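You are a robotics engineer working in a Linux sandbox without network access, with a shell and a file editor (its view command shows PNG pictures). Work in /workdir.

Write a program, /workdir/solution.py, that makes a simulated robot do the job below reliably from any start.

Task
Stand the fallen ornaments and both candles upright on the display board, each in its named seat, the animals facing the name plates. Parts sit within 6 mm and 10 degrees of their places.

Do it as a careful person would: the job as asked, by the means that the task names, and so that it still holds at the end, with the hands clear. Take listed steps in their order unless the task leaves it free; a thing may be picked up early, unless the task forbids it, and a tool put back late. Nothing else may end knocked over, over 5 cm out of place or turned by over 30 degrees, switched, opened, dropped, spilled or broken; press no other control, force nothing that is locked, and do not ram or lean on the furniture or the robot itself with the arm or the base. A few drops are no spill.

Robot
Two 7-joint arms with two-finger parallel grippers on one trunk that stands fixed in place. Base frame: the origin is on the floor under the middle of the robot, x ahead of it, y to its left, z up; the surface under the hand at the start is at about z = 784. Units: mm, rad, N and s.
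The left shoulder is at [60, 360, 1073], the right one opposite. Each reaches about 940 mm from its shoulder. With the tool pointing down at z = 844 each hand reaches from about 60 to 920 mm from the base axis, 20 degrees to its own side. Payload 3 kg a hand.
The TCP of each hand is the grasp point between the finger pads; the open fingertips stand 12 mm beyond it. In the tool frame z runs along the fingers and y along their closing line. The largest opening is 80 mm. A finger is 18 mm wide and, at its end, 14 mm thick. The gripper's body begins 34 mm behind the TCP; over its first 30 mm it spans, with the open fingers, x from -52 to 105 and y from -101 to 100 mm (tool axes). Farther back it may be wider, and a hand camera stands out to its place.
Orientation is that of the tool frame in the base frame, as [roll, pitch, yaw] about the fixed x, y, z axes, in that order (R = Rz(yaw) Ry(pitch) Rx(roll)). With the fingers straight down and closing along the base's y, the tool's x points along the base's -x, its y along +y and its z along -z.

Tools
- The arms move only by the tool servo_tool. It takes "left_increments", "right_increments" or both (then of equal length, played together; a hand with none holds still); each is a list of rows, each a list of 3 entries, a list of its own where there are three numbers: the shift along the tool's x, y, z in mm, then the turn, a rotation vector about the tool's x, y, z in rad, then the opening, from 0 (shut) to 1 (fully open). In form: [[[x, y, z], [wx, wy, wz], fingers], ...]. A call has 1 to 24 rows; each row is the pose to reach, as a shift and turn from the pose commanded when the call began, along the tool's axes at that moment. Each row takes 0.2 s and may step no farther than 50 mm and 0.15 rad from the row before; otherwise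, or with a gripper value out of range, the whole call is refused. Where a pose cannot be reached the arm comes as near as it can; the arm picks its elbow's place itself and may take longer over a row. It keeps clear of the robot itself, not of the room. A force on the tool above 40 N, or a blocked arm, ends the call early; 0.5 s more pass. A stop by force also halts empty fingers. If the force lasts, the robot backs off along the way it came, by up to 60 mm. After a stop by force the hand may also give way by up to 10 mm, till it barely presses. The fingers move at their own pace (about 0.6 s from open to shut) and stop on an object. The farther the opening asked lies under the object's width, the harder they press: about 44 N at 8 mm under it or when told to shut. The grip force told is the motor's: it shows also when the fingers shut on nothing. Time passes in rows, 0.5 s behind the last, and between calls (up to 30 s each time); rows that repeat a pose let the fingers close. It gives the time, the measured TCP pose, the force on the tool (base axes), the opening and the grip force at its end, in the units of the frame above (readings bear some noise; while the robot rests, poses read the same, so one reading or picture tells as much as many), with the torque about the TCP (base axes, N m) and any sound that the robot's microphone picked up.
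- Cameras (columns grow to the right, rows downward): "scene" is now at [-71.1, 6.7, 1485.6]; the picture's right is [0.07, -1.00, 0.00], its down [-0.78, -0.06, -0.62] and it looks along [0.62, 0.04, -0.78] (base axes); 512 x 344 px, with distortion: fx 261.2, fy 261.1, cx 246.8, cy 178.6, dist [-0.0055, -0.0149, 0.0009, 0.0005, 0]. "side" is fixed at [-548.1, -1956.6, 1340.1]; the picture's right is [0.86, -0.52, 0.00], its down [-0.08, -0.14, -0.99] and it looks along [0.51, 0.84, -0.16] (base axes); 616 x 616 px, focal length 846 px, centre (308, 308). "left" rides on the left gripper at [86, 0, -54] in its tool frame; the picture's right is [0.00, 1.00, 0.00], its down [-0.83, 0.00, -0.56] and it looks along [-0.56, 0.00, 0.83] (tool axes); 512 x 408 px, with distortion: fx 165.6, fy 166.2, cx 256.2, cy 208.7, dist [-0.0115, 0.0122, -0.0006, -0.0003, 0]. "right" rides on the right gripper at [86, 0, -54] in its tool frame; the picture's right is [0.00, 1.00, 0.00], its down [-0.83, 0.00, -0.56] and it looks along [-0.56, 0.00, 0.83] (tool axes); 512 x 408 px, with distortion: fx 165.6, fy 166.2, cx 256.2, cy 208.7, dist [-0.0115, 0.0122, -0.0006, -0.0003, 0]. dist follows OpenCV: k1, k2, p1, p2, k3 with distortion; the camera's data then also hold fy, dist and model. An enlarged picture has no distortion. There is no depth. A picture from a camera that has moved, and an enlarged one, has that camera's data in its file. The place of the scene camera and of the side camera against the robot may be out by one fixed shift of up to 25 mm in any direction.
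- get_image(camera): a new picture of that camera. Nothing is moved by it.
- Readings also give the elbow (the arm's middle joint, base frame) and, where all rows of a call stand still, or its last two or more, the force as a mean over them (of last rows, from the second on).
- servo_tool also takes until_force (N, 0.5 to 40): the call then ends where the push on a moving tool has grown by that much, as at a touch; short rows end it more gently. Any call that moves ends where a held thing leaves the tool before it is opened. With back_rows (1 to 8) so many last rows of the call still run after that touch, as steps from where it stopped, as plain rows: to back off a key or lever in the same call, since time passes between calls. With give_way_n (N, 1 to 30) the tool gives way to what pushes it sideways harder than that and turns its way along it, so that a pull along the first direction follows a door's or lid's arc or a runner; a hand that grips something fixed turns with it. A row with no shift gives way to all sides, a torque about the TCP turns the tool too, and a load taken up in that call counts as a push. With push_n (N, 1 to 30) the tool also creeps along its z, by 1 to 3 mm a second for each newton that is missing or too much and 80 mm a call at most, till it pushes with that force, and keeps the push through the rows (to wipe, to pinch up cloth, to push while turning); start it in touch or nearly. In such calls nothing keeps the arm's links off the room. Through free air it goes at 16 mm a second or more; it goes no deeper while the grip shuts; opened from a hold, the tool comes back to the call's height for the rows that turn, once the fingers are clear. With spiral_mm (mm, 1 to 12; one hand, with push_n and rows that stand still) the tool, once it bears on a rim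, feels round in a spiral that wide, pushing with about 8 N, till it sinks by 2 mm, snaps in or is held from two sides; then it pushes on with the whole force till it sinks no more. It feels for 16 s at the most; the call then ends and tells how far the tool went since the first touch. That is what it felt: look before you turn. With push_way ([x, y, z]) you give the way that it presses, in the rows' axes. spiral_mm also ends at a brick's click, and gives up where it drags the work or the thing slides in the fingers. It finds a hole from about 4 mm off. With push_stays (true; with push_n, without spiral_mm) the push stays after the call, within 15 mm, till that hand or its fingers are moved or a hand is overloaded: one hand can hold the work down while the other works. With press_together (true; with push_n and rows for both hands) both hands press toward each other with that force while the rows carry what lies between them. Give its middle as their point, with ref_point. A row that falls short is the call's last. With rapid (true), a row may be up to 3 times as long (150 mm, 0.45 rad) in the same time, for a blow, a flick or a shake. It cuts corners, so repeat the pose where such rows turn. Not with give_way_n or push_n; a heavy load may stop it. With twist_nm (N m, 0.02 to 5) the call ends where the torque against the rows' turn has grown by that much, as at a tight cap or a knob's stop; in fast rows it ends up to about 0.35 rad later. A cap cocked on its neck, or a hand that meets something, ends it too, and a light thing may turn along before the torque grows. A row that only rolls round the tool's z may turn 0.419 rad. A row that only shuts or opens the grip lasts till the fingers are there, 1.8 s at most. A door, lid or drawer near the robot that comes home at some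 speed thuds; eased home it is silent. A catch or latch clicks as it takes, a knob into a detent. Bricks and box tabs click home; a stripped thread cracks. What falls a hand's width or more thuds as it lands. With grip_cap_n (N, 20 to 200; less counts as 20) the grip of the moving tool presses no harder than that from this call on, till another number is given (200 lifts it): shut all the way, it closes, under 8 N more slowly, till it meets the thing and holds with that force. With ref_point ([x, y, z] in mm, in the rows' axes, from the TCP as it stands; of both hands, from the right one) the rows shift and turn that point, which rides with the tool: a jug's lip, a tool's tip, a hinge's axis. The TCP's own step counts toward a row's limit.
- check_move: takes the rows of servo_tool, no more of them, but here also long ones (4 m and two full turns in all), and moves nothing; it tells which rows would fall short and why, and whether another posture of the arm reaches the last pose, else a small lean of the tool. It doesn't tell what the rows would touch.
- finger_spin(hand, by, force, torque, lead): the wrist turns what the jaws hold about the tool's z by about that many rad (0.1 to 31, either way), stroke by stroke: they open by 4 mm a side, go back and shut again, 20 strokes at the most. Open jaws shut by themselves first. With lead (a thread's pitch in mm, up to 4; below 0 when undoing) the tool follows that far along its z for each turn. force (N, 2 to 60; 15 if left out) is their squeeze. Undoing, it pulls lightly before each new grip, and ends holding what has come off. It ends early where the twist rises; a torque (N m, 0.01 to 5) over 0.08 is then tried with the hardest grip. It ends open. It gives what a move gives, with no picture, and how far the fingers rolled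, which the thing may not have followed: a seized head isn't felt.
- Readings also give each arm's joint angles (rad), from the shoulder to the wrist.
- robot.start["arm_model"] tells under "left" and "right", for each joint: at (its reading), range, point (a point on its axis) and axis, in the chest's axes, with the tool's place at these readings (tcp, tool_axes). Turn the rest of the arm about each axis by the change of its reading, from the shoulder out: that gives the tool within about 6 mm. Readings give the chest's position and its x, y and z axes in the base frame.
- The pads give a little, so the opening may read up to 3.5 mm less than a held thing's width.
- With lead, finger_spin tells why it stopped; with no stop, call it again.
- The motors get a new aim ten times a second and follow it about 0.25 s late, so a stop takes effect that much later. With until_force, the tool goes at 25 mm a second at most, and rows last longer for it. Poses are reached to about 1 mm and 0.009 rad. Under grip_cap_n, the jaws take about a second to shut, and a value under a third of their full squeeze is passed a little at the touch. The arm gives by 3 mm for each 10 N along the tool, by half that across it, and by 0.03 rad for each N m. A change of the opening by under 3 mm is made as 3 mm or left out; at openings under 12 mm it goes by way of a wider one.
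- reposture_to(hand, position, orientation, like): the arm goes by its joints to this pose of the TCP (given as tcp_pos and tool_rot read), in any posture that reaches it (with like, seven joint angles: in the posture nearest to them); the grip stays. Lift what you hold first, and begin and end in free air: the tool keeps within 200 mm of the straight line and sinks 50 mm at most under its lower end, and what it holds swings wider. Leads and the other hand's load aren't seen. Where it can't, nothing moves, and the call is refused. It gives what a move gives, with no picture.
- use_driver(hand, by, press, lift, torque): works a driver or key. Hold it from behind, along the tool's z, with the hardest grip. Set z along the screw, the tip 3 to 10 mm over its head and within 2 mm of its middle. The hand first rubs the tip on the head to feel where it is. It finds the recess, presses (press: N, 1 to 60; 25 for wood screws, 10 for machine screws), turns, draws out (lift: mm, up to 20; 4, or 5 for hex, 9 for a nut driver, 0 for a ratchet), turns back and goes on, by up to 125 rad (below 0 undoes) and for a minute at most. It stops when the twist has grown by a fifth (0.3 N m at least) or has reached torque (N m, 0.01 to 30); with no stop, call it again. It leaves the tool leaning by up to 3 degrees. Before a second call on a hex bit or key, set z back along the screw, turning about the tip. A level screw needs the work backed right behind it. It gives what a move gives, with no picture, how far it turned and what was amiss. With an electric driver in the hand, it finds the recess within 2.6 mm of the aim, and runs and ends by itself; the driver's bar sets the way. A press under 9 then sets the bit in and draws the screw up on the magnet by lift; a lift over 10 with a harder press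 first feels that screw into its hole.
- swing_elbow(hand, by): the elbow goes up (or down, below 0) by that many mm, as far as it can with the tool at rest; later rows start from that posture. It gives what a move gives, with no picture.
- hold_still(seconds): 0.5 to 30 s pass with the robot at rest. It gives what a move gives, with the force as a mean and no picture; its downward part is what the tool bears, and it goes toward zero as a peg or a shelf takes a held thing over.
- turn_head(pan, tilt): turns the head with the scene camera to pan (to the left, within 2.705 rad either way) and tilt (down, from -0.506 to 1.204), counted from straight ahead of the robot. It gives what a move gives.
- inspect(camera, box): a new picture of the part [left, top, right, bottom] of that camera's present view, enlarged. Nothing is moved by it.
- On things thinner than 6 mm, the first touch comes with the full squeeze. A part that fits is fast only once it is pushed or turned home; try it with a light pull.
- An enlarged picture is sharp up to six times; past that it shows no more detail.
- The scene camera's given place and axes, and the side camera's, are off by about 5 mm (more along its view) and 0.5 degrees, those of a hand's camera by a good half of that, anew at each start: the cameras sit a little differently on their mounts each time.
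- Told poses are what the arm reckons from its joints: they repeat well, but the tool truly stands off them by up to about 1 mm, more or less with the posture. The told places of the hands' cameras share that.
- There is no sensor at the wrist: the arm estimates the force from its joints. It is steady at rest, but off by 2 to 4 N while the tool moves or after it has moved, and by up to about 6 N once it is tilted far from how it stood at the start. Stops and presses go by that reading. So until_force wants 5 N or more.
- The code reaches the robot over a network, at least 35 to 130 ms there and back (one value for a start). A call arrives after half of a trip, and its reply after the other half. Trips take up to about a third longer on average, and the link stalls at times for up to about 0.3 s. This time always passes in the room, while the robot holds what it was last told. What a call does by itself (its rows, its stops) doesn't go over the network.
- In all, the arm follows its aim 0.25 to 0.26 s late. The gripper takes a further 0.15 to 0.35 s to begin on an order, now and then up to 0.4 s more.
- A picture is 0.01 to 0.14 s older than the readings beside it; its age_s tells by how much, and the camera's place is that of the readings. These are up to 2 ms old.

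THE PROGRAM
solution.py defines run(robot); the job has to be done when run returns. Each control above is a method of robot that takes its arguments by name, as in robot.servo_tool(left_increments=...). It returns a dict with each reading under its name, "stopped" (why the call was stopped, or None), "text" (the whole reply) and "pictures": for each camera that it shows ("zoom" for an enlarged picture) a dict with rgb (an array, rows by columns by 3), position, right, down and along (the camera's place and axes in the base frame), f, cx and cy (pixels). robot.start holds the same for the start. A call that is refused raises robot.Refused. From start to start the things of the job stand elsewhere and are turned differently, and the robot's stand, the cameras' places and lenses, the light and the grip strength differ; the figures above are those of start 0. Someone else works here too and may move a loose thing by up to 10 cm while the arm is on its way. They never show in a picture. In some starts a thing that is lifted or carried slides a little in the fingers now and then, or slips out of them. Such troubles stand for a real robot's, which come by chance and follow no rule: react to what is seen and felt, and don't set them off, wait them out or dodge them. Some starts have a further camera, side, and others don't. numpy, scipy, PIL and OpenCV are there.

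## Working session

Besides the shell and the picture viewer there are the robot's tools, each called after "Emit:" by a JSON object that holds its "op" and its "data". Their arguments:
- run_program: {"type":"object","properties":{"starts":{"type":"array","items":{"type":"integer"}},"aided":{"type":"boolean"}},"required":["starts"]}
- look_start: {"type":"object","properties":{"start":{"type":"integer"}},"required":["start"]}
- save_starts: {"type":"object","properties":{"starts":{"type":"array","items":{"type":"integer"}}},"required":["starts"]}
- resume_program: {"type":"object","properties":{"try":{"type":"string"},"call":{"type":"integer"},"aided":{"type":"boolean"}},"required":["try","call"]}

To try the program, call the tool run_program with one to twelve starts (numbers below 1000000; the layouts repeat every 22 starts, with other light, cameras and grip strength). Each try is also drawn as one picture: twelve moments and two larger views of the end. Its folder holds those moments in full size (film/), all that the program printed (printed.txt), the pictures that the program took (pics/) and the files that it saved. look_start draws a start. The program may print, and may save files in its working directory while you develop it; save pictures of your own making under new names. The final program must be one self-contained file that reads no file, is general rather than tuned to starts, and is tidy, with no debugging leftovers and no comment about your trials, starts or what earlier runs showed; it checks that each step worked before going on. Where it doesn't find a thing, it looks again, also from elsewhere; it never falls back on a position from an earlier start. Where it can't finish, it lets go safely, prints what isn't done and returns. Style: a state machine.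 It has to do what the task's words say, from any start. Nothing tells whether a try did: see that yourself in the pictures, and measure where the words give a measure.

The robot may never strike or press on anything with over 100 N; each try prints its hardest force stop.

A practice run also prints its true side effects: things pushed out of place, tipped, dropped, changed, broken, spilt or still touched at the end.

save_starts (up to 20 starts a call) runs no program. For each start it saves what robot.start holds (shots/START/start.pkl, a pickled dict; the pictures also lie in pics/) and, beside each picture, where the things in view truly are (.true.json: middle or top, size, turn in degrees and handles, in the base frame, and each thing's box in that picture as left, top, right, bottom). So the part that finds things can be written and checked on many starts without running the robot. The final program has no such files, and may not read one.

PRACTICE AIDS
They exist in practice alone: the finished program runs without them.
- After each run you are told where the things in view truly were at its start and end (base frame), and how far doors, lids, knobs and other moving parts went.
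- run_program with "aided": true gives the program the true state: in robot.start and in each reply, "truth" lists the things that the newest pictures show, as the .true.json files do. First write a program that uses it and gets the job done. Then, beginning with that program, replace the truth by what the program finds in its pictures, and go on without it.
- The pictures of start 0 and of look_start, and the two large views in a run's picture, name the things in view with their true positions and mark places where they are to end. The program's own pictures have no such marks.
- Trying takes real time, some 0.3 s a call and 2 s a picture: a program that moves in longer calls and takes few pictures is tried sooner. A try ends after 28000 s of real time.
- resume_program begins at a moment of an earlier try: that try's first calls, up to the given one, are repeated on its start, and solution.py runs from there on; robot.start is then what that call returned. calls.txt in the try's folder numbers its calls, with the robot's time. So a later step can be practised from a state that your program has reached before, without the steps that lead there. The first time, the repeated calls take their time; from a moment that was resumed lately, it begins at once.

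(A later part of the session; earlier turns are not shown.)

```bash
cd /workdir; cat src/54_finder.py; sed -n 1,152p src/50_camera.py
```

```text
# -------------------------------------------------------- finding the things

LYING_PLAY = np.array([30, 30, 2.5, 0.1, 0.1, 0.5])
STANDING_PLAY = np.array([30, 30, 2.0, 0.004, 0.004, 0.5])
HELD_PLAY = np.array([4, 1.5, 4, 0.08, 0.15, 0.08])
SEATED_PLAY = np.array([5, 5, 3, 0.06, 0.06, 0.15])
NEAR_SEARCH, WIDE_SEARCH = (6, 4, 3, 2, 1.5, 1.2), (12, 9, 6, 4, 3, 2, 1.5, 1.2)


def fit(shape, guess, views, play, screens=(), reaches=NEAR_SEARCH, pivot=None):
    """Moves a thing from the guess until its outline lies on the edges in the views.

    The play says how far it may be off along and about the axes of the pivot (mm, then rad), which
    is its centre unless given. Each view may be shifted a little too, the head's more than a hand's.
    """
    plays = np.concatenate([play] + [[0.5 if view.camera.hand else 2.5] * 3 for view in views])
    pivot = pose(None, apply(guess, shape.centre)) if pivot is None else pivot
    axes, frame, change = pivot[:3, :3], guess, np.zeros(len(plays))
    for reach in reaches:
        rows, wanted = [np.diag(1 / plays)], [-change / plays]
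        for number, view in enumerate(views):
            own = slice(6 + 3 * number, 9 + 3 * number)
            points, normals, mixes = visible_outline(shape, shifted(frame, change[own]), view, screens)
            if len(points) > 10:
                offsets, clearness = view.edges(points, normals, reach, mixes)
                weights = robust(offsets, clearness, reach, 40) / (0.1 + np.linalg.norm(points[0] - view.eye) / 700)
                row = np.zeros((len(points), len(plays)))
                row[:, :6], row[:, own] = sensitivity(shifted(pivot, axes @ change[:3] + change[own]), points, normals), normals
                rows.append(row * weights[:, None])
                wanted.append(offsets * weights)
        change += np.linalg.lstsq(np.vstack(rows), np.concatenate(wanted), rcond=None)[0]
        frame = pivot @ twist(change[:6]) @ inverse(pivot) @ guess
    return tool_pose(frame[:3, 3], frame[:3, 2], guess[:3, 1]) if shape.discs else frame


def is_upright(frame):
    return frame[2, 2] > math.cos(12 * DEG)


def levelled(frame):
    """The nearest pose that stands exactly upright."""
    return tool_pose(frame[:3, 3], Z, frame[:3, 1])


def fit_resting(shape, guess, views, screens, reaches=NEAR_SEARCH):
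    guess, play = (levelled(guess), STANDING_PLAY) if is_upright(guess) else (guess, LYING_PLAY)
    return fit(shape, guess, views, play, screens, reaches)


def visible_outline(shape, frame, view, screens):
    if np.linalg.norm(apply(frame, shape.centre) - view.eye) < shape.radius + 5:
        return np.zeros((3, 0, 3))
    points, normals, parts = shape.outline(frame, view.eye)
    leaves = move_balls(frame, shape.foliage)
    seen = view.sees(points, [*screens, leaves]) & ~view.camera.cell.in_board(points)
    mixes = np.array([OUTWARD_MIXES.get(colour, (0, 0, 0)) for colour in [colour for colour, _ in shape.parts] + ["pale"]])
    return points[seen], normals[seen], mixes[parts[seen]]


def agreement(shape, frame, view, screens=()):
    """How well the picture bears out a pose, from 0 to 1: by edges on the outline and by colour within it."""
    points, normals, mixes = visible_outline(shape, frame, view, screens)
    if len(points) < 25:
        return 0.0
    slack = max(0.8, np.linalg.norm(points[0] - view.eye) / view.focal)
    offsets, clearness = view.edges(points, normals, 3 * slack, mixes)
    on_edges = np.mean(np.minimum(1, 1.5 * clearness) * np.exp(-0.5 * (offsets / slack) ** 2))
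    return float((0.65 * on_edges + 0.35 * colour_match(shape, frame, view, screens, on_edges)) * min(1, len(points) / 70))


def colour_match(shape, frame, view, screens, otherwise):
    """How well the shape's sign colour fills the parts that should have it, and keeps to them."""
    centre, cell_size = apply(frame, shape.centre), shape.radius / 25
    if shape.leafy:
        leaves = apply(frame, shape.foliage[:, :3])
        leaves = leaves[view.sees(leaves)]
        return min(1, 1.5 * view.sample(view.tint(shape.sign), leaves[None]).mean()) if len(leaves) else otherwise
    sight, distance = looking(view.eye, centre), np.linalg.norm(centre - view.eye)
    drawing = sketch(shape, inverse(sight) @ frame, distance / cell_size, 35)
    plane = picture_plane(sight, distance, cell_size, 35)
    seen = view.sees(plane, screens) & ndimage.binary_dilation(drawing, iterations=6)
    own = np.isin(drawing, [number + 1 for number, (colour, _) in enumerate(shape.parts) if colour == shape.sign]) & seen
    if own.sum() < 30:
        return otherwise
    tint = view.sample(view.tint(shape.sign), plane)
    return math.sqrt(min(1, 1.6 * tint[own].mean())) * (tint[own].sum() + 1) / (tint[seen].sum() + 1)


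def picture_plane(sight, distance, cell_size, half):
    """A square grid of points across a sight line."""
    steps = np.arange(-half, half + 1) * cell_size
    plane = np.dstack([*np.meshgrid(steps, steps), np.full((len(steps),) * 2, distance)])
    return apply(sight, plane.reshape(-1, 3)).reshape(plane.shape)


def spots(view, shape):
    """Sight lines to the places where the picture has the shape's sign colour, the strongest first."""
    size = 0.3 * view.focal * (150 if shape.leafy else shape.least_width) / view.distance
    chance = cv2.GaussianBlur(cv2.resize(view.tint(shape.sign), None, fx=0.25, fy=0.25, interpolation=cv2.INTER_AREA), (0, 0), size / 4)
    peaks = np.argwhere((chance == ndimage.maximum_filter(chance, int(size) + 3)) & (chance > 0.15))
    peaks = peaks[np.argsort(-chance[tuple(peaks.T)])]
    rays = np.column_stack([(peaks[:, ::-1] * 4 + 1.5 - view.middle) / view.focal, np.ones(len(peaks))])
    return unit(rays) @ view.frame[:3, :3].T


def slopes_doubled(image, full):
    """Edge directions with doubled angles, so that their sense does not count; edges of 'full' strength give 1."""
    across, down = (cv2.Sobel(image, cv2.CV_32F, *way).reshape(image.shape[:2] + (-1,)) / 8 for way in ((1, 0), (0, 1)))
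    doubled = np.dstack([(across ** 2 - down ** 2).sum(2), (2 * across * down).sum(2)])
    return doubled / (np.linalg.norm(doubled, axis=2, keepdims=True) + full ** 2)


def sketch(shape, local, scale, half):
    """Draws the thing as seen along z: for each pixel, the number of the part that shows (0 for none)."""
    corners = shape.silhouettes(local, 16)[0]
    pieces = [(one[:, 2].mean(), number + 1, one) for number, one in enumerate(corners)]
    pieces += [(0, len(corners) + 2, rim) for rim in shape.disc_rims(local, np.zeros(3))]
    circle = np.array([(math.cos(angle), math.sin(angle), 0) for angle in np.arange(10) * math.pi / 5])
    pieces += [(ball[2], len(corners) + 1, ball[:3] + circle * ball[3]) for ball in move_balls(local, shape.foliage)]
    drawing = np.zeros((2 * half + 1,) * 2, np.uint8)
    for _, number, one in sorted(pieces, key=lambda piece: -piece[0]):
        pixels = one[:, :2] / np.maximum(one[:, 2:], 5) * scale + half
        cv2.fillConvexPoly(drawing, (pixels * 8).astype(np.int32), number, shift=3)
    return drawing


def slid(frame, anchor, eye, ray, normal):
    """The pose slid across the plane with this normal until its point 'anchor' lies on the sight line."""
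    point = apply(frame, anchor)
    return shifted(frame, eye + ray * ((point - eye) @ normal) / (ray @ normal) - point)


def best_matches(view, shape, frames, anchor, normal, screens, count):
    """Slides each pose to where its sketch matches the picture, and returns those that match best.

    The poses start with their anchors on one sight line.
    """
    leafy = shape.leafy
    cell_size, slack = (4.0, 20) if leafy else (2.0, 13)
    half = int((np.linalg.norm(shape.balls[:, :3] - anchor, axis=1) + shape.balls[:, 3]).max() / cell_size) + 5
    middle = apply(np.array(frames), anchor).mean(0)
    sight, distance = looking(view.eye, middle), np.linalg.norm(middle - view.eye)
    plane = picture_plane(sight, distance, cell_size, half + slack)
    seen = view.sees(plane, screens).astype(np.float32)
    blur = max(0.5, 0.4 * cell_size * view.focal / distance)
    colours = [colour for colour, _ in shape.parts] + [shape.sign] + ["pale"] * bool(shape.discs)
    tints = {colour: view.sample(cv2.GaussianBlur(view.tint(colour), (0, 0), blur), plane) for colour in set(colours)}
    gains = {colour: (tint - 0.35) * seen * (1 if colour == shape.sign else 0.4) for colour, tint in tints.items()}
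    tones = view.sample(cv2.GaussianBlur(view.tones, (0, 0), blur), plane) * np.float32((1, 2.5, 2))
    slopes = slopes_doubled(tones, 0.06) * seen[..., None]
    numbers = {colour: np.array([False] + [one == colour for one in colours], np.float32) for colour in gains}
    found = []
    for frame in frames:
        drawing = sketch(shape, inverse(sight) @ frame, distance / cell_size, half)
        body = ((drawing > 0) & (drawing != len(shape.parts) + 1)).astype(np.float32)
        contour = slopes_doubled(cv2.GaussianBlur(body, (0, 0), 0.9), 0.15)
        scores = cv2.matchTemplate(slopes, contour, cv2.TM_CCORR) * (6 if leafy else 1)
        for colour, gain in gains.items():
            scores += cv2.matchTemplate(gain, numbers[colour][drawing], cv2.TM_CCORR)
        row, column = np.unravel_index(scores.argmax(), scores.shape)
        found.append((scores.max(), slid(frame, anchor, view.eye, plane[row + half, column + half] - view.eye, normal)))
    chosen = []
    for _, frame in sorted(found, key=lambda one: -one[0]):
        if len(chosen) < count and all(departs(frame, other, 8, 14, shape.centre) for other in chosen):
            chosen.append(frame)
    return chosen


def resting_guesses(view, shape, place, ground, screens):
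    """The ways for the thing to lie about this place that match the picture best."""
    frames = [slid(shape.resting(turn(Z, yaw) @ rest, Z * ground), shape.sign_centre, view.eye, place - view.eye, Z)
              for rest in shape.rests
              for yaw in range(0, 360 // (shape.folds if abs(rest[2, 2]) > 0.99 and not shape.leafy else 1), 10)]
    return best_matches(view, shape, frames, shape.sign_centre, Z, screens, 6)


def held_guesses(view, shape, believed, pads, screens):
    """The ways for the thing to have swung and slid between the pads that match the picture best."""
    frames = [pads @ pose(turn(Y, swing)) @ inverse(pads) @ believed for swing in range(-40, 41, 8)]
    return best_matches(view, shape, frames, apply(inverse(believed), pads[:3, 3]), pads[:3, 1], screens, 3)


# ------------------------------------------------------------------- cameras

# A tone is (brightness against the picture's median, redness, blueness), all logarithmic: mean and spread.
TABLE_TONE = np.array([0, 0.01, -0.11])
COLOURS = {
    "ochre": ((-0.3, 0.27, -0.75), (0.5, 0.08, 0.18)), "brown": ((-0.9, 0.43, -0.45), (0.4, 0.09, 0.13)),
    "gold": ((-0.1, 0.25, -0.68), (0.6, 0.12, 0.22)), "orange": ((-0.1, 0.76, -0.85), (0.5, 0.17, 0.2)),
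    "green": ((-0.3, -0.42, -0.23), (0.45, 0.09, 0.09)), "slate": ((-0.35, -0.09, 0.05), (0.4, 0.045, 0.05)),
    "black": ((-1.3, -0.02, -0.02), (0.3, 0.07, 0.07)), "white": ((0.4, -0.04, -0.01), (0.45, 0.035, 0.04)),
    "grey": ((-0.4, -0.05, -0.01), (0.4, 0.035, 0.04)), "leaf": ((-0.7, -0.35, -0.6), (0.6, 0.2, 0.3)),
    "pale": ((0.5, 0.01, -0.1), (0.4, 0.06, 0.12))}
OUTWARD_MIXES = {"gold": (0, -1, 2), "pale": (0, 1, -2)}
SURROUNDINGS = (
    ((0, 0.01, -0.1), (0.45, 0.035, 0.045)),      # table and tray
    ((-0.2, 0.22, -0.18), (0.4, 0.08, 0.07)),     # wood
    ((-0.4, -0.2, -0.12), (0.4, 0.06, 0.05)),     # felt
    ((0.5, 0.08, -0.32), (0.4, 0.05, 0.08)),      # name plates
    ((0, 0, -0.2), (1.5, 0.8, 0.8)))              # anything else


def camera_frame(picture):
    axes = np.array([picture["right"], picture["down"], picture["along"]]).T
    return pose(Rotation.from_matrix(axes).as_matrix(), picture["position"])


class View:
    """An undistorted picture, with the parts of the robot that stood in its way."""

    def __init__(self, camera, picture, boxes, balls):
        self.camera, self.boxes, self.balls = camera, Boxes(boxes), balls
        self.told = camera_frame(picture)
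        self.focal, self.middle = picture["f"], np.array([picture["cx"], picture["cy"]]) - 0.5
        self.size = np.array(picture["rgb"].shape[1::-1])
        red, green, blue = np.log(cv2.GaussianBlur(picture["rgb"].astype(np.float32), (0, 0), 0.8) + 10).transpose(2, 0, 1)
        self.tones = np.dstack([(red + green + blue) / 3, red - green, blue - green])
        self.tints = {}

    def tint(self, colour):
        """The chance that each pixel shows this colour and not the surroundings."""
        def likelihood(mean, spread):
            return np.exp(-0.5 * (((tones - mean) / spread) ** 2).sum(2)) / np.prod(spread)

        if colour not in self.tints:
            tones = cv2.resize(self.tones, None, fx=0.5, fy=0.5, interpolation=cv2.INTER_AREA) - self.camera.cast
            tones[..., 0] -= np.median(tones[..., 0])
            tones = np.maximum(tones, (-1.4, -0.7, -0.9))
            own = likelihood(*COLOURS[colour])
            chance = own / (own + sum(likelihood(*other) for other in SURROUNDINGS))
            self.tints[colour] = cv2.resize(chance.astype(np.float32), tuple(self.size))
        return self.tints[colour]

    @property
    def frame(self):
        return self.told @ self.camera.error

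    @property
    def eye(self):
        return self.frame[:3, 3]

    @property
    def distance(self):
        """About how far off the table is in the middle of the picture."""
        return (self.eye[2] - TABLE_HEIGHT - 20) / max(-self.frame[2, 2], 0.4)

    def pixels(self, points):
        seen = apply(inverse(self.frame), points.reshape(-1, 3))
        pixels = seen[:, :2] / np.maximum(seen[:, 2:], 1e-3) * self.focal + self.middle
        return pixels.reshape(points.shape[:-1] + (2,))

    def inside(self, points):
        pixels = self.pixels(points)
        return ((pixels > 1) & (pixels < self.size - 2)).all(-1)

    def sample(self, image, points):
        """The image's values at a grid of points (rows, columns, 3)."""
        pixels = np.clip(self.pixels(points), -9, 9999).astype(np.float32)
        return cv2.remap(image, pixels[..., 0], pixels[..., 1], cv2.INTER_LINEAR, borderMode=cv2.BORDER_REPLICATE)

    def sees(self, points, screens=()):
        """Which points are in the picture and hidden neither by the robot nor by the given balls."""
        flat, eye = points.reshape(-1, 3), self.eye
        hidden = screened(eye, flat, np.vstack([self.balls, *screens])) | self.boxes.cut(eye, flat, 1.5)
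        return (self.inside(flat) & ~hidden).reshape(points.shape[:-1])

    def edges(self, points, normals, reach, mixes):
        """How far along each normal the nearest clear edge lies, and how clear it is (0 to 1).

        Only a rise of a point's mix of the tones counts; where the mix is all zero, any change does.
        """
        pixel = np.linalg.norm(points - self.eye, axis=1).mean() / self.focal
        step = max(0.2, pixel / 2)
        count = math.ceil(reach / step) + 4
        offsets = np.arange(-count, count + 1) * step
        rays = points[:, None] + normals[:, None] * offsets[:, None]
        slopes = ndimage.gaussian_filter1d(self.sample(self.tones, rays), 2, axis=1, order=1) * 5
        strength = np.where(mixes.any(1)[:, None], np.maximum(np.einsum("nsk,nk->ns", slopes, mixes), 0),
                            np.linalg.norm(slopes * (1, 2.5, 2), axis=2))
        best = (strength * np.exp(-0.5 * (offsets / reach) ** 2))[:, 4:-4].argmax(1) + 4
        before, peak, after = (strength[np.arange(len(points)), best + k] for k in (-1, 0, 1))
        found = offsets[best] + step * np.clip(0.5 * (before - after) / np.minimum(before - 2 * peak + after, -1e-9), -1, 1)
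        usable = self.inside(rays[:, [0, -1]]).all(1) & (np.abs(found) < reach)
        return found, np.minimum(peak / 0.15, 1) * usable


class Camera:
    """The head's camera or a hand's, with the error of its mount as far as that is known."""

    def __init__(self, cell, name):
        self.cell, self.name, self.hand = cell, name, cell.hands.get(name)
        self.error, self.cast = np.eye(4), np.zeros(3)
        self.adopt(cell.robot.start["pictures"][name])

    def adopt(self, picture):
        self.mount = inverse(self.hand.tool) @ camera_frame(picture) if self.hand else camera_frame(picture)
        self.focal, self.middle = picture["f"], np.array([picture["cx"], picture["cy"]])
        self.size = np.array(picture["rgb"].shape[1::-1])

    @property
    def frame(self):
        return (self.hand.tool @ self.mount if self.hand else self.mount) @ self.error

    def look(self, balls=None):
        """An enlarged picture of the given balls, or the whole picture."""
        low, high = np.zeros(2), self.size
        if balls is not None:
            balls = move_balls(inverse(self.frame), np.array(balls, float).reshape(-1, 4))
            rim = (balls[:, None, :3] + balls[:, None, 3:] * np.vstack([np.eye(3), -np.eye(3)])).reshape(-1, 3)
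            pixels = np.clip(rim[:, :2] / np.maximum(rim[:, 2:], 5) * self.focal + self.middle, 0, self.size)
            half = self.size * max(1 / 12, (np.ptp(pixels, axis=0) / self.size).max() / 2)
            middle = np.clip((pixels.min(0) + pixels.max(0)) / 2, half, self.size - half)
            low, high = middle - half, middle + half
        reply = self.cell.call("inspect", camera=self.name, box=[int(round(edge)) for edge in (*low, *high)])
        boxes, balls = [], []
        for hand in self.cell.hands.values():
            gripper = Gripper.at(hand.width)
            boxes += (gripper.in_view if hand is self.hand else gripper.boxes).moved(hand.tool)
            balls += hand.solid(gripper=False)[1]
        return View(self, reply["pictures"]["zoom"], boxes, np.vstack(balls))


def sensitivity(frame, points, normals):
    """How far each point moves along its normal for a small twist in the given frame."""
    normals = normals @ frame[:3, :3]
    return np.hstack([normals, np.cross(apply(inverse(frame), points), normals)])


def robust(offsets, clearness, reach, worth):
    """Weights for the edges of one picture, which together count as so many independent ones."""
    weights = clearness / (1 + (offsets / (0.35 * reach)) ** 2)
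    return np.sqrt(weights * min(1.0, worth / max(weights.sum(), 1e-9)))
```

View /workdir/viz/m.png

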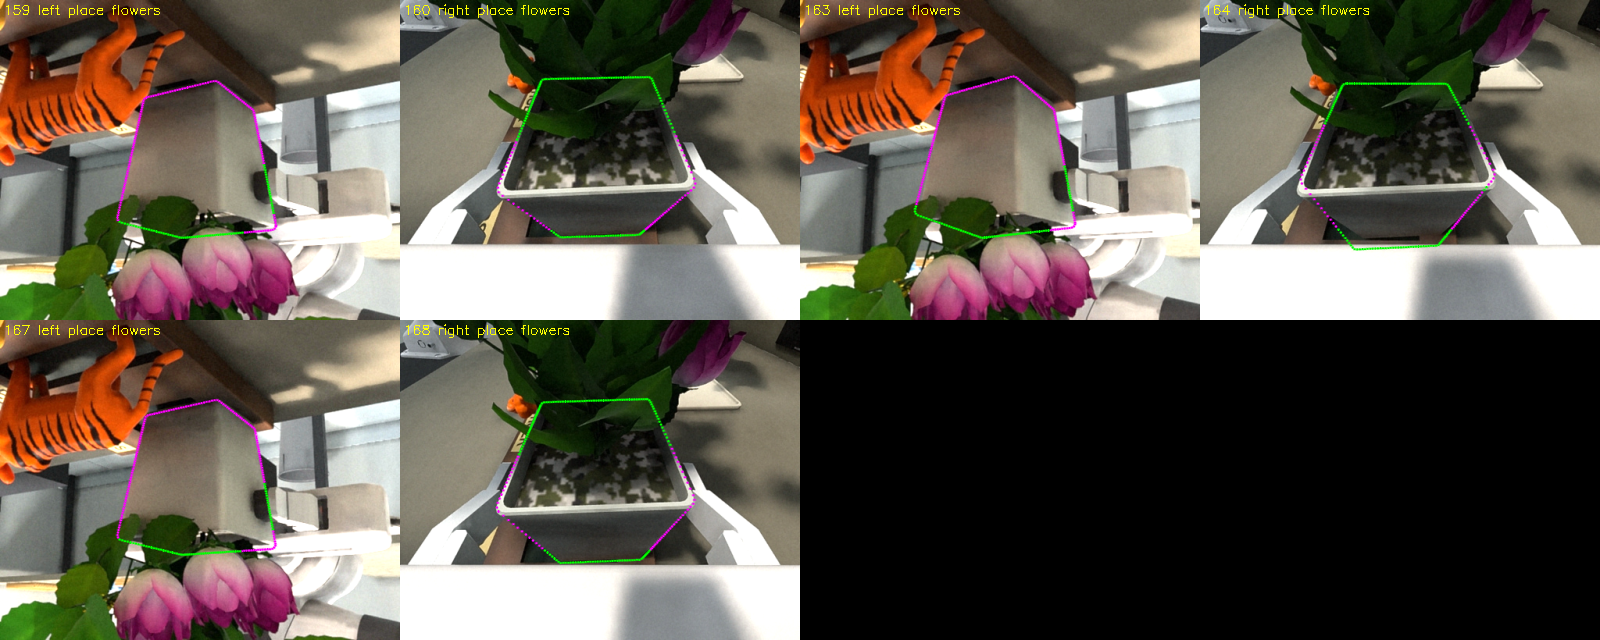

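```bash
cd /workdir; cat > dev/big.py <<'E'
d=load_rec(sys.argv[1]); ims=[]
for a in sys.argv[2:]:
    i=int(a); v=d['view'](i); name,f=v.rec['fitted']
    im=v.rgb[:,:,::-1].copy(); im=(255*(im/255.)**.6).astype(np.uint8)
    p=SHAPES[name].outline(f,v.eye)[0]; u=v.pixels(p); lo,hi=np.maximum(u.min(0)-40,0).astype(int),np.minimum(u.max(0)+40,v.size).astype(int)
    k=520/max(hi-lo); im=cv2.resize(im[lo[1]:hi[1],lo[0]:hi[0]],None,fx=k,fy=k,interpolation=cv2.INTER_CUBIC)
    for q in ((u[::3]-lo+.5)*k-.5): cv2.circle(im,tuple(np.clip(q*8,-9999,9999).astype(int)),7,(255,0,255),-1,cv2.LINE_AA,3)
    cv2.putText(im,f"{i}",(3,14),0,.45,(0,255,255),1); ims.append(np.pad(im,((0,521-im.shape[0]),(0,521-im.shape[1]),(0,0))))
while len(ims)%3: ims.append(ims[0]*0)
cv2.imwrite('/workdir/viz/m.png',np.vstack([np.hstack(ims[i:i+3]) for i in range(0,len(ims),3)]))
E
tools/run.sh dev/big.py 026_start8 157 159 160 && echo ok; sed -n 1,53p dev/offline.py | head -60
```

```text
ok
import pickle,sys,time,json,glob
sys.path.insert(0,'/workdir/tools')
from grid import grid
np.set_printoptions(precision=2,suppress=True,linewidth=200)
class OffCam:
    def __init__(s,name): s.cell=None; s.name=name; s.error=np.eye(4); s.cast=np.zeros(3); s.hand=name in HANDS
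def old_views(run,cams):
    out=[]
    for p in pickle.load(open(f'/workdir/runs/{run}/shots.pkl','rb')):
        if p['cam'] not in cams: continue
        boxes=[]
        for h,T,w in (('left',p['TL'],p['wl']),('right',p['TR'],p['wr'])): boxes+=(Gripper.at(w).in_view if h==p['cam'] else Gripper.at(w).boxes).moved(T)
        v=View(cams[p['cam']],p,boxes,np.vstack([move_balls(T,WRIST_BALLS) for T in (p['TL'],p['TR'])])); v.tag=p['tag']; v.rgb=p['rgb']; out.append(v)
    return out
def draw(v,pts,size=320,zoom=True,cols=None):
    uv=v.pixels(pts)
    if not len(uv): return np.zeros((size,size,3),np.uint8)
    c=(uv.min(0)+uv.max(0))/2; k=size/(np.ptp(uv,axis=0).max()*1.3)
    if not zoom: c=v.size/2; k=size/v.size.max()
    M=np.array([[k,0,size/2-k*c[0]],[0,k,size/2-k*c[1]]])
    im=cv2.warpAffine(v.rgb[:,:,::-1].copy(),M,(size,size),flags=cv2.INTER_CUBIC); im=cv2.convertScaleAbs(im,alpha=110/max(im.mean(),50))
    for i,u in enumerate(uv@M[:,:2].T+M[:,2]): cv2.circle(im,tuple((u*8).astype(int)),5,(255,0,255) if cols is None or cols[i] else (0,255,0),-1,cv2.LINE_AA,3)
    return im
def six(T): return np.r_[T[:3,3],Rotation.from_matrix(T[:3,:3]).as_euler('xyz',degrees=True)]
def load_rec(run,final=True):
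    d=pickle.load(open(glob.glob(f'/workdir/runs/{run}*/rec.pkl')[0],'rb')); cams={n:OffCam(n) for n in('left','right','scene')}
    for n,c in cams.items(): c.error=d['errors'][n]; c.cast=d['casts'][n]
    d['cams']=cams; cc=Cell.__new__(Cell); cc.board=d['board']
    for c in cams.values(): c.cell=cc
    def view(i):
        r=d['views'][i]; p=dict(r['picture']); p['rgb']=cv2.imdecode(p['jpg'],1)
        v=View(cams[r['cam']],p,r['boxes'],r['balls']); v.rgb=p['rgb']; v.tag=r['tag']; v.rec=r; v.number=i; v.told=r.get('anchor',np.eye(4))@v.told; return v
    d['view']=view; d['tags']=[(r['cam'],r['tag']) for r in d['views']]
    d['of']=lambda tag,hand: [view(i) for i,(c,t) in enumerate(d['tags']) if t==tag and (c!='scene')==hand]
    return d
def known(d,i,name=None,k=0):
    r=d['views'][i]; P=[p for n,p in r['things'] if n==name]; return P[k]
def screens_of(d,i,name,k=0):
    r=d['views'][i]; skip=[j for j,(n,p) in enumerate(r['things']) if n==name][k]
    return [move_balls(p,SHAPES[n].balls) for j,(n,p) in enumerate(r['things']) if j!=skip and p is not None]
def show(v,shape,frame,size=280,screens=()):
    p=shape.outline(frame,v.eye)[0]; return draw(v,p,size,cols=v.sees(p,screens))
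def true_of(d,name):
    out={}
    for r in d['views']:
        for t in r['truth'] or ():
            if name in t['name'] and 'small' not in t['name'] and 'snuffer' not in t['name']: out[tuple(np.round(np.array(t['centre'])/30))]=t
    return list(out.values())
def cell_at(d,i,n=0):
    c=Cell(FakeRobot(n)); r=d['views'][i]; c.board=d['board']; c.freshener=r['freshener']
    for t,(_,p),s in zip(c.things,r['things'],r['seats']): t.pose=p; t.seat=None if s is None else SEATS[s]
    for h in c.hands.values(): c.robot.set(h.name,h.arm.outline(h.home[None])[0][0],h.home)
    c.readings.update(c.robot.r); return c
```

View /workdir/viz/m.png

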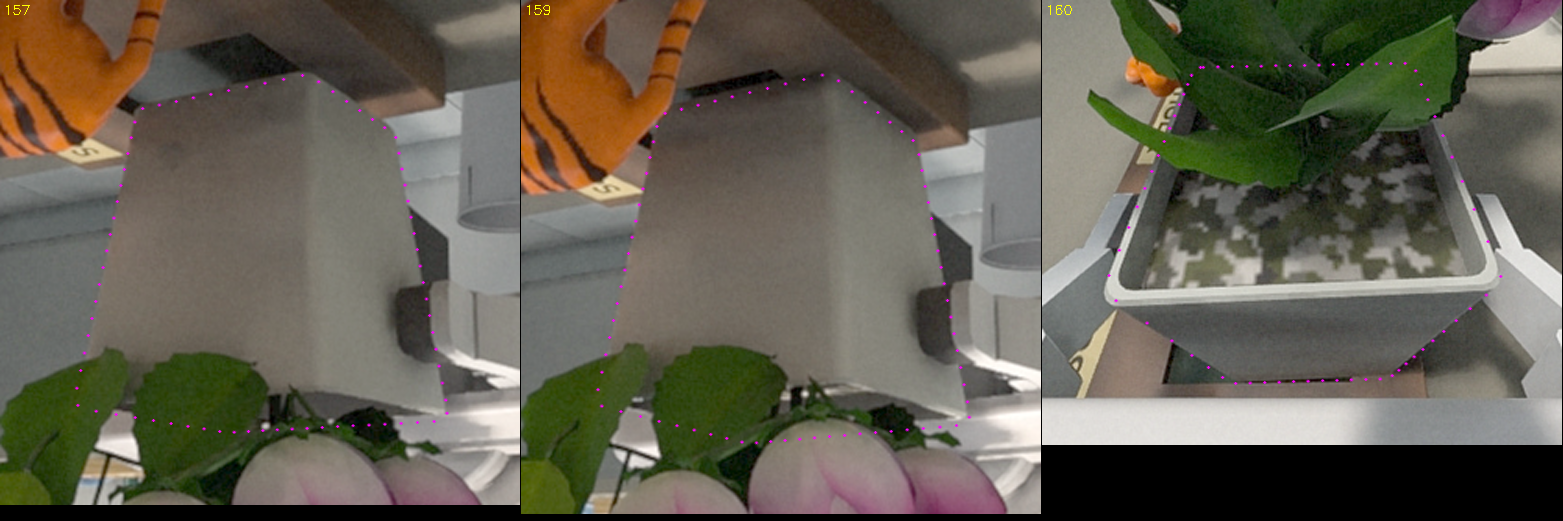

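```bash
cd /workdir; PYTHONPATH=tools python3 - <<'E'
from sub import *
f='src/35_shapes.py'
sub(f,'''    is a pale round face.
    """''','''    is a pale round face. A crease is an edge that shows within the outline: its two ends, the faces
    that meet there and what kind of edge it is.
    """''')
sub(f,"folds=1, foliage=(), discs=()):","folds=1, foliage=(), discs=(), creases=()):")
sub(f,"        self.discs = discs\n","        self.discs, self.creases = discs, creases\n")
between(f,'''        pieces = [(apply(sight, points[free])''','''    def disc_rims''','''        colours = np.array([colour for colour, _ in self.parts])
        pieces = [(apply(sight, points[free]), unit(normals[side[free]]) @ sight[:3, :3].T, colours[part[free]])]
        for rim in self.disc_rims(frame, eye):
            across = unit(np.cross(np.roll(rim, -1, 0) - np.roll(rim, 1, 0), rim - eye))
            near = (rim - rim.mean(0)) @ unit(eye - rim.mean(0)) > -2
            pieces.append((rim[near], across[near], np.full(near.sum(), "pale")))
        for ends, faces, kind in self.creases:
            (first, last), faces = apply(frame, ends), faces @ frame[:3, :3].T
            if (faces @ unit(eye - (first + last) / 2)).min() > 0.15:
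                line = np.linspace(first, last, int(np.linalg.norm(last - first) / spacing))
                pieces.append((line, unit(np.cross(last - first, line - eye)), np.full(len(line), kind)))
        return [np.concatenate(column) for column in zip(*pieces)]

''')
sub(f,"their outward normals and the part that each belongs to.","their outward normals and what each belongs to.")
sub(f,'''SHAPES = {''','''def pot_creases():
    """The corners of the walls, and both borders of the light band round the top."""
    side = [([(26.9, 26.9, 8), (34.9, 34.9, 74)], [X, Y], "corner"),
            ([(36.2, -32, 79.5), (36.2, 32, 79.5)], [X, Z], "band"), ([(32.7, 29, 81), (32.7, -29, 81)], [Z], "band")]
    return [(ends @ turn(Z, yaw), faces @ turn(Z, yaw), kind) for yaw in range(0, 360, 90) for ends, faces, kind in side]


SHAPES = {''')
sub(f,'''pot_grips(), folds=4,
''','''pot_grips(), folds=4, creases=pot_creases(),
''')
f='src/54_finder.py'
sub(f,"points, normals, parts = shape.outline(frame, view.eye)","points, normals, kinds = shape.outline(frame, view.eye)")
between(f,'''    mixes = np.array([OUTWARD_MIXES''','''def agreement''','''    return points[seen], normals[seen], np.array([OUTWARD_MIXES.get(kind, (0, 0, 0)) for kind in kinds[seen]]).reshape(-1, 3)


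''')
sub('src/50_camera.py','"pale": (0, 1, -2)}','"pale": (0, 1, -2), "band": (-1, 0, 0)}')
E
grep -n "outline(" src/*.py | grep -v "arm.outline\|self.outline"
cat > /tmp/potfit.py <<'E'
sh=SHAPES['flowers']; data=[]
for run in ('026_start0','026_start1','026_start8','026_start13'):
    d=load_rec(run); V=d['views']
    idx=[i for i,r in enumerate(V) if r.get('fitted',(0,))[0]=='flowers']
    for i in idx[::2][:14]:
        vs=[d['view'](i),d['view'](i+1)]; h=V[i+1]['cam']; tool=V[i]['hands'][h][0]
        tr=[t for t in V[i+1]['truth'] if 'flower' in t['name']]
        data.append((run[4:],i,vs,V[i]['hands'][h][4],V[i]['fitted'][1],tool,screens_of(d,i,'flowers'),tr[0] if tr else None))
def refit(vs,guesses,tool,scr):
    out=[]
    for g in guesses:
        for re in (NEAR_SEARCH,WIDE_SEARCH):
            f=fit(sh,g,vs,HELD_PLAY,scr,re,backed(tool,-PAD_MIDDLE)); out.append((np.array([agreement(sh,f,v,scr) for v in vs]),f))
    return max(out,key=lambda o:o[0].sum())
if __name__=='__main__' and sys.argv[1:]==['res']:
    res={}
    for run,i,vs,bel,old,tool,scr,tr in data:
        sc,f=refit(vs,(bel,old),tool,scr)
        print(run,i,sc,'vs old',six(inverse(old)@f).round(1),'tilt',round(math.degrees(math.acos(f[2,2])),1),tr and tr['tilt'],tr and apply(inverse(f),tr['centre']).round(0))
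        for v in vs:
            p,n,k=sh.outline(f,v.eye); s=v.sees(p,[*scr,move_balls(f,sh.foliage)])
            p,n,k=p[s],n[s],k[s]
            if len(p)<10: continue
            o,c=v.edges(p,n,2,np.array([OUTWARD_MIXES.get(x,(0,0,0)) for x in k])); own=apply(inverse(f),p); nz=n@f[:3,2]
            cls=[a if a=='corner' else ('outer' if z<80 else 'inner') if a=='band' else 'bottom' if z<4 else 'top' if z>77 else 'side low' if z<40 else 'side high' for a,z in zip(k,own[:,2])]
            for a in set(cls):
                m=(np.array(cls)==a); g=m&(c>.4)
                if m.sum()>8: res.setdefault((a,v is vs[1]),[]).append((np.median(o[g]) if g.sum()>5 else np.nan,g.sum()/m.sum()))
    for k in sorted(res): r=np.array(res[k]); print(k,len(r),np.nanpercentile(r[:,0],(25,50,75)),'clear',r[:,1].mean().round(2))
E
tools/run.sh /tmp/potfit.py res | sed 's/  */ /g'
```

```text
src/30_arm.py:112:    def outline(self, joints):
src/35_shapes.py:98:    def outline(self, frame, eye, spacing=1.5):
src/54_finder.py:25:            points, normals, mixes = visible_outline(shape, shifted(frame, change[own]), view, screens)
src/54_finder.py:52:def visible_outline(shape, frame, view, screens):
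src/54_finder.py:55:    points, normals, kinds = shape.outline(frame, view.eye)
src/54_finder.py:63:    points, normals, mixes = visible_outline(shape, frame, view, screens)
src/66_search.py:88:    if view.sees(shape.outline(thing.pose, view.eye)[0], screens).mean() > 0.45:
start0 159 [0.83 0.58] vs old [ 0.1 0.1 -0.1 0.3 -0.1 -0. ] tilt 82.9 84 [-47. -38. 165.]
start0 161 [0.81 0.54] vs old [ 0. 0.1 0. 0.1 -0.1 -0.1] tilt 83.5 84 [-47. -38. 165.]
start0 163 [0.82 0.62] vs old [-0.1 0. -0. -0. 0. -0.1] tilt 83.5 83 [-48. -41. 164.]
start0 171 [0.75 0.4 ] vs old [ 0.7 -0.1 1. -0.3 -0.8 0.1] tilt 59.8 60 [-42. -41. 165.]
start0 173 [0.5 0.74] vs old [-0.8 -0.1 0.2 -0.2 1.8 -0.1] tilt 1.4 1 [-44. -43. 164.]
start0 175 [0.33 0.69] vs old [-1.1 0.1 0.3 0. 2.1 -0.1] tilt 1.7 4 [-44. -44. 165.]
start0 177 [0.62 0.71] vs old [ 0.9 0.7 0.8 1. -0.3 1.4] tilt 2.3 4 [-44. -45. 162.]
start0 179 [0.56 0.71] vs old [ 1.1 0.5 -0.4 1.4 -0.6 1.6] tilt 1.5 3 [-43. -44. 165.]
start0 181 [0.46 0.78] vs old [0.3 1.7 2.5 2.1 0.2 2. ] tilt 1.2 3 [-45. -45. 161.]
start1 197 [0.64 0.48] vs old [-1.3 -0.2 -0.8 0. 1.8 -0. ] tilt 10.5 9 [-50. -41. 164.]
start1 199 [0.4 0.7] vs old [ 0.3 -0.2 0.1 -0.1 -0.9 0.2] tilt 2.1 0 [-42. -42. 164.]
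start1 201 [0.46 0.73] vs old [-1. 1.2 0.7 1.5 2.2 0. ] tilt 3.0 1 [-39. -41. 167.]
start1 203 [0.4 0.74] vs old [-10.9 1.9 -11.5 -0.3 16. -5.8] tilt 4.6 7 [-44. -43. 160.]
start1 210 [0.56 0.76] vs old [ 1.2 5.4 -2.8 2.8 0.3 -12.7] tilt 8.4 6 [-29. -49. 168.]
start1 212 [0.58 0.67] vs old [-3.2 1.2 -0.8 -0.1 4.5 -5.6] tilt 9.5 11 [-43. -42. 164.]
start1 214 [0.63 0.71] vs old [-1. 0.9 0.2 0.7 2.9 -1.1] tilt 4.4 7 [-41. -40. 165.]
start1 216 [0.49 0.78] vs old [-0.1 -0.7 1.6 -1.1 1.7 0.4] tilt 3.1 5 [-42. -45. 162.]
start1 218 [0.46 0.67] vs old [-0.2 -0.1 0.1 0.1 0.8 0.5] tilt 1.7 4 [-42. -43. 164.]
start1 220 [0.41 0.77] vs old [ 80.8 -0.4 -14.9 -3.4 -14.5 2.5] tilt 0.7 3 [-44. -43. 160.]
start1 222 [0.57 0.64] vs old [ 0.7 -0.7 0. -0.3 -1.4 1.7] tilt 1.5 2 [ 16. -41. 148.]
start1 224 [0.56 0.63] vs old [ 0. 1. -0.8 1.2 -0.3 1.1] tilt 2.4 4 [ 12. -38. 150.]
start1 226 [0.55 0.64] vs old [-1.2 0.1 -1. 0.3 0.3 1.4] tilt 0.7 5 [ 12. -38. 149.]
start1 228 [0.42 0.6 ] vs old [ 0.5 1.6 0.2 1. -0.6 -0.9] tilt 9.1 4 [ 10. -40. 137.]
start8 153 [0.63 0.57] vs old [ 4.3 0.3 1.1 1.5 -3.5 1.7] tilt 8.1 7 [-49. -41. 163.]
start8 155 [0.57 0.74] vs old [ 1.5 -2. 0.7 -2.7 -1.8 0.8] tilt 8.1 5 [-43. -46. 164.]
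start8 157 [0.53 0.67] vs old [ 1.1 -0.9 -0.1 -0.9 -1.4 0.3] tilt 1.8 1 [-42. -43. 165.]
start8 159 [0.46 0.76] vs old [ 0. 0.1 2.1 -0.1 -0.1 1.1] tilt 2.1 0 [-44. -43. 161.]
start8 161 [0.64 0.68] vs old [ 0.4 0.2 0. 0.4 -0.3 0.8] tilt 0.9 2 [-42. -42. 164.]
start8 163 [0.46 0.75] vs old [-4.3 2.7 3.7 2.1 4.9 -0.3] tilt 0.9 2 [-44. -42. 163.]
start8 165 [0.5 0.72] vs old [ 0.6 -0.4 0.6 -0.5 -0.4 0.9] tilt 5.3 8 [-44. -43. 163.]
start8 167 [0.43 0.73] vs old [ 0.3 -0.5 1.2 -0.5 -0.3 0.5] tilt 1.9 1 [-43. -41. 163.]
start8 169 [0.62 0.69] vs old [ 1.5 -0.8 0.5 -0.9 -1.5 1.4] tilt 1.1 2 [-42. -42. 164.]
start8 171 [0.44 0.74] vs old [ 0.8 -0.6 1.4 -0.7 -0.9 1.3] tilt 2.1 0 [-44. -42. 162.]
start8 173 [0.51 0.69] vs old [ 0.7 0.1 0.8 -0.1 -1. 1. ] tilt 1.7 1 [-42. -42. 164.]
start8 175 [0.45 0.73] vs old [-0.6 0.4 1.6 0.8 1.2 1.5] tilt 2.1 1 [-44. -42. 162.]
start8 177 [0.61 0.69] vs old [-0.9 1.1 0.5 2.1 1.5 1.8] tilt 0.4 4 [-41. -42. 165.]
start8 184 [0.52 0.74] vs old [ 0.3 0.5 1.6 -0.2 -1.3 1.2] tilt 7.5 8 [-43. -42. 163.]
start13 179 [0.69 0.47] vs old [ 0. 0. -0. -0.1 -0. 0.1] tilt 82.0 81 [-52. -41. 163.]
start13 181 [0.69 0.48] vs old [ 0. 0. -0. -0. 0. -0.1] tilt 80.3 79 [-51. -42. 163.]
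start13 183 [0.62 0.59] vs old [ 0. 0.1 -0. -0.1 0. -0. ] tilt 83.4 84 [-48. -42. 164.]
start13 191 [0.58 0.38] vs old [ 2.5 0.8 2.9 3.3 -5.6 -0.6] tilt 58.1 60 [-43. -45. 165.]
start13 193 [0.49 0.72] vs old [ 0.6 -1. 1.9 -1.2 -1.4 -0.2] tilt 9.1 6 [-40. -30. 175.]
start13 195 [0.45 0.75] vs old [ 0.2 0.3 0.4 -0.2 -1.5 -0.1] tilt 6.3 6 [-43. -41. 166.]
start13 197 [0.53 0.71] vs old [-1.6 -0. 2.5 -0.6 2.2 -0.6] tilt 3.6 0 [-46. -46. 159.]
('bottom', False) 44 [-0.02 0.56 0.97] clear 0.85
('bottom', True) 27 [-0.4 -0.02 0.03] clear 0.98
(np.str_('corner'), False) 35 [-0.95 -0.53 -0.19] clear 0.83
('inner', False) 18 [-0.13 0.18 0.41] clear 0.43
('inner', True) 34 [-0.03 0.22 0.73] clear 0.53
('outer', False) 19 [-0.09 0.23 0.9 ] clear 0.55
('outer', True) 34 [-0.01 0.37 0.56] clear 0.94
('side high', False) 44 [-0.73 -0.45 -0.14] clear 0.89
('side high', True) 39 [0.01 0.1 0.32] clear 0.96
('side low', False) 44 [0.02 0.15 0.27] clear 0.93
('side low', True) 37 [-0.49 -0.18 0.01] clear 0.98
('top', False) 44 [-0.41 -0.07 0.17] clear 0.85
('top', True) 38 [-0.05 0.22 0.35] clear 0.96
```

```bash
cd /workdir; cat /tmp/potfit.py > /tmp/pf2.py; cat >> /tmp/pf2.py <<'E'
for run,i,vs,bel,old,tool,scr,tr in data:
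    B=vs[0].camera.cell.board; seat=SEATS[-1]
    if np.linalg.norm(old[:3,3]-seat.poses(B)[0][:3,3])>30: continue
    sc,f=refit(vs,(bel,old),tool,scr); S=B@pose(None,seat.centre-Z*6); r=inverse(S)@f@pose(turn(Z,90))
    print(run,i,sc,'base',six(r).round(1),'old',six(inverse(S)@old@pose(turn(Z,90))).round(1),'anch',['anchor' in v.rec and v.rec['anchor'][:3,:3]@S[:3,3]+v.rec['anchor'][:3,3]-S[:3,3] for v in vs],'mid',(tr['centre']-S[:3,3]).round(1))
E
tools/run.sh /tmp/pf2.py | sed 's/  */ /g'; python3 - <<'E'
import pickle,glob,numpy as np
for r in ('026_start0','026_start1','026_start8','026_start13'):
    d=pickle.load(open(f'/workdir/runs/{r}/rec.pkl','rb')); B=d['board']; print(r,B[:3,3].round(2),np.degrees(np.arctan2(B[1,0],B[0,0])).round(3),[t for t in d['views'][0]['truth'] if 'board' in t['name']][:1])
E
```

```text
start0 175 [0.33 0.69] base [-0.4 0. 15.6 1.5 0.8 -0.2] old [-0.5 -1.1 15.3 -0.6 0.8 -0. ] anch [array([ 0.91, -0.2 , 0.64]), False] mid [-42. 39.6 182.1]
start0 177 [0.62 0.71] base [0.1 0.9 4.7 2.2 0.8 0. ] old [-0.6 1.8 4. 2.5 1.8 -1.4] anch [array([ 0.91, -0.09, 0.71]), False] mid [-43. 38.6 169.1]
start0 179 [0.56 0.71] base [ 0.3 -1.7 15. -0.8 -1.3 1.4] old [-0.2 -0.6 15.4 -0.2 0.1 -0.2] anch [False, False] mid [-48. 42.6 178.1]
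start0 181 [0.46 0.78] base [ 1.3 -1.5 5.7 -0.8 -0.9 1.6] old [-0.4 -1.2 3.2 -1.1 1.2 -0.5] anch [array([ 0.14, -0.58, 0.52]), False] mid [-47. 44.6 165.1]
start1 201 [0.46 0.73] base [-0.3 -2.3 15.4 -2.9 0.2 0.4] old [-1.5 -3.3 14.8 -5.2 1.7 0.3] anch [array([0.67, 0.72, 0.25]), False] mid [-40.8 44.7 180.2]
start1 203 [0.4 0.74] base [ 1.3 3.5 8. 4.6 -0.1 0.5] old [ 0.5 -5.1 21.4 -11.4 0.8 6.2] anch [array([1.13, 0.57, 0.42]), False] mid [-42.8 33.7 171.2]
start1 218 [0.46 0.67] base [-1.5 -0.3 14.9 1.5 0.8 -0.2] old [-1.4 -0.5 14.8 0.7 0.9 -0.6] anch [False, False] mid [-41.8 37.7 180.2]
start8 157 [0.53 0.67] base [ 0.1 -0.6 16.9 -1.6 0.7 -0.2] old [ 1. 0.5 17. -0.2 -0.2 -0.5] anch [False, False] mid [-40.8 46.7 180.9]
start8 159 [0.46 0.76] base [-0. -1.2 9.4 -1.9 0.9 0.8] old [-0.2 -1.2 7.4 -1.8 0.8 -0.4] anch [False, False] mid [-40.8 47.7 169.9]
start8 161 [0.64 0.68] base [ 0.1 -1.7 15.9 -0.8 0.3 0.4] old [-0.1 -1.4 15.9 -0.6 0.7 -0.4] anch [False, False] mid [-41.8 42.7 179.9]
start8 163 [0.46 0.75] base [ 0.5 -0.8 9.1 -0.8 -0.3 1.3] old [-2.2 -5.5 6. -5.7 1.8 1.6] anch [False, False] mid [-43.8 44.7 170.9]
start8 165 [0.5 0.72] base [ 2.4 4.7 19. 4.9 -2. -0.5] old [ 2.8 5.4 18.5 5.4 -2.4 -1.4] anch [False, False] mid [-45.8 34.7 183.9]
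start8 167 [0.43 0.73] base [ 1.7 -1.3 8.8 -1.8 0.1 0.7] old [ 2.2 -1.1 7.6 -1.6 -0.4 0.2] anch [False, False] mid [-39.8 46.7 169.9]
start8 169 [0.62 0.69] base [-0.7 -0.8 15.2 -0.4 1.1 0.3] old [ 0.2 0.8 14.7 1.2 0.2 -1.1] anch [False, False] mid [-39.8 42.7 179.9]
start8 171 [0.44 0.74] base [-3.2 -1.7 9.2 -1.9 0.8 1.6] old [-2.6 -0.9 7.7 -1. 0.1 0.4] anch [False, False] mid [-43.8 46.7 169.9]
start8 173 [0.51 0.69] base [-0.7 -1.8 15.6 -1.5 0.7 0.6] old [-0.8 -1.1 14.8 -0.5 0.6 -0.4] anch [False, False] mid [-40.8 44.7 178.9]
start8 175 [0.45 0.73] base [ 0.3 0.4 8.8 -2.1 0.3 1.6] old [-0.1 -0.3 7.3 -3.3 1. 0.1] anch [False, False] mid [-41.8 49.7 168.9]
start8 177 [0.61 0.69] base [-0.3 -1.7 15.9 -0.2 -0.3 0.9] old [-1.5 -2.6 15.5 -1.8 1.8 -0.9] anch [False, False] mid [-43.8 39.7 180.9]
start13 195 [0.45 0.75] base [-3.3 -2. 23.4 -1. 6.2 0.3] old [-3.7 -1.8 23.1 0.6 6. 0.4] anch [array([ 0.31, -0.86, 0.4 ]), False] mid [-26.5 43.3 192.5]
start13 197 [0.53 0.71] base [-1.5 -0.9 4. -2.1 2.9 2.1] old [-1.4 -2.7 1.7 -4.4 2.4 2.8] anch [array([ 0.69, -0.98, 0.46]), False] mid [-41.5 49.3 163.5]
026_start0 [518.21 -34.95 799.87] -0.06 [{'name': 'display board', 'centre': [518.0, -35.0, 792.0], 'size': [680.0, 130.0, 17.0], 'yaw': -90.0, 'tilt': 0, 'foot_top_z': [784.0, 801.0]}]
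026_start1 [518.4   64.89 799.64] -0.142 [{'name': 'display board', 'centre': [518.0, 65.0, 792.0], 'size': [680.0, 130.0, 17.0], 'yaw': -90.0, 'tilt': 0, 'foot_top_z': [784.0, 801.0]}]
026_start8 [518.05  64.95 799.91] -0.07 [{'name': 'display board', 'centre': [518.0, 65.0, 792.0], 'size': [680.0, 130.0, 17.0], 'yaw': -90.0, 'tilt': 0, 'foot_top_z': [784.0, 801.0]}]
026_start13 [518.38 -84.71 800.56] 0.005 [{'name': 'display board', 'centre': [518.0, -85.0, 792.0], 'size': [680.0, 130.0, 17.0], 'yaw': -90.0, 'tilt': 0, 'foot_top_z': [784.0, 801.0]}]
```

```bash
cd /workdir; ls shots | tr '\n' ' '; cat dev/turn.py | head -30; sed -n 478,490p runs/026_start8/calls.txt | cut -c1-150; ls runs/026_start8 runs/026_start8/pics | head -20
```

```text
0 1 10 11 12 13 14 15 16 17 18 19 2 20 21 22 23 24 25 26 27 28 29 3 30 31 32 33 34 35 36 37 38 39 4 5 6 7 8 9 
# ---- experiment: turntable and trial grips
def turntable(giver):
    cell,helper=giver.cell,giver.other; side=np.sign(giver.arm.shoulder[1]); name=giver.load.name
    helper.park()
    tools=np.array([tool_pose((410,20*side,980),(0.25,-side,0),turn(Y,a)@Z) for a in range(0,360,15)])
    J,C=giver.arm.postures(tools); ob=cell.obstacles(giver)
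    opts=[(abs(J[i,k,6]+0.8)+C[i,k]*.2,i,k) for i in range(len(tools)) for k in range(J.shape[1]) if np.isfinite(C[i,k]) and giver.gap(J[i,k][None],ob,40)[0]>20]
    _,i,k=min(opts); giver.travel(J[i,k],tools[i]); T0=giver.tool; sense=np.sign((giver.arm.links(giver.joints[None])[0,6,:3,:3]@giver.arm.axes[6])@T0[:3,2])
    centre=T0[:3,3]; ball=np.array([[*centre,85]]); sweep=move_balls(T0,np.array([(0,0,-75,112)],float))
    for want,rolls in ((unit((0,-side*0.35,1)),range(-150,151,25)),(unit((0.25,-side,0.45)),range(150,-151,-50))):
        giver.line(T0)
        room=cell.obstacles(helper); room=Obstacles(room.boxes.boxes,[room.balls,ball,sweep])
        r=plan_view(helper,centre[None],190,room,Obstacles([(np.eye(4),*ROBOT_STAND)],[]),lambda w:12*np.linalg.norm(w-want,axis=1),(-30,-15,0,15,30,42))
        if not r: log('no view'); continue
        helper.open(80); r.enter(); TAG[0]='turn '+name
        for a in rolls:
            try: giver.line(T0@pose(turn(Z,a)))
            except Trouble as e: log('roll',a,e); continue
            cell.cameras[helper.name].look([(*apply(giver.load_pose,giver.load.shape.centre),giver.load.shape.radius+8)])
            if a%100==0: cell.cameras[giver.name].look([(*apply(giver.load_pose,giver.load.shape.centre),giver.load.shape.radius+8)])
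    giver.line(T0); helper.park()
_ho=hand_over
DONE={"panda","rhino","lion","candle","spray"}
def hand_over(gives):
    giver,taker,grasp=gives.hand,gives.takes.hand,gives.takes.grasp; name=giver.load.name; cell=giver.cell
    if name in DONE: return _ho(gives)
    DONE.add(name); turntable(giver); TAG[0]='probe '+name
    giver.travel(gives.joints[-1],gives.goal); taker.open(grasp.opening); gives.takes.enter()
    for x,z in ((18,33),(21,33),(24,33),(27,33),(21,38),(24,38),(27,38)):
478 831.9 s servo_tool
479 834.9 s servo_tool
480 836.6 s servo_tool
481 837.8 s servo_tool
482 841.2 s servo_tool
483 845.7 s reposture_to
484 847.7 s reposture_to
485 848.8 s reposture_to
486 851.6 s reposture_to
487 854.0 s reposture_to
488 854.8 s servo_tool
489 854.9 s inspect
490 855.1 s inspect
runs/026_start8:
calls.txt
film
film.png
log.txt
pics
printed.txt
rec.pkl
solution.py

runs/026_start8/pics:
000_left.json
000_left.png
000_right.json
000_right.png
000_scene.json
000_scene.png
000_side.json
000_side.png
001_zoom.json
```

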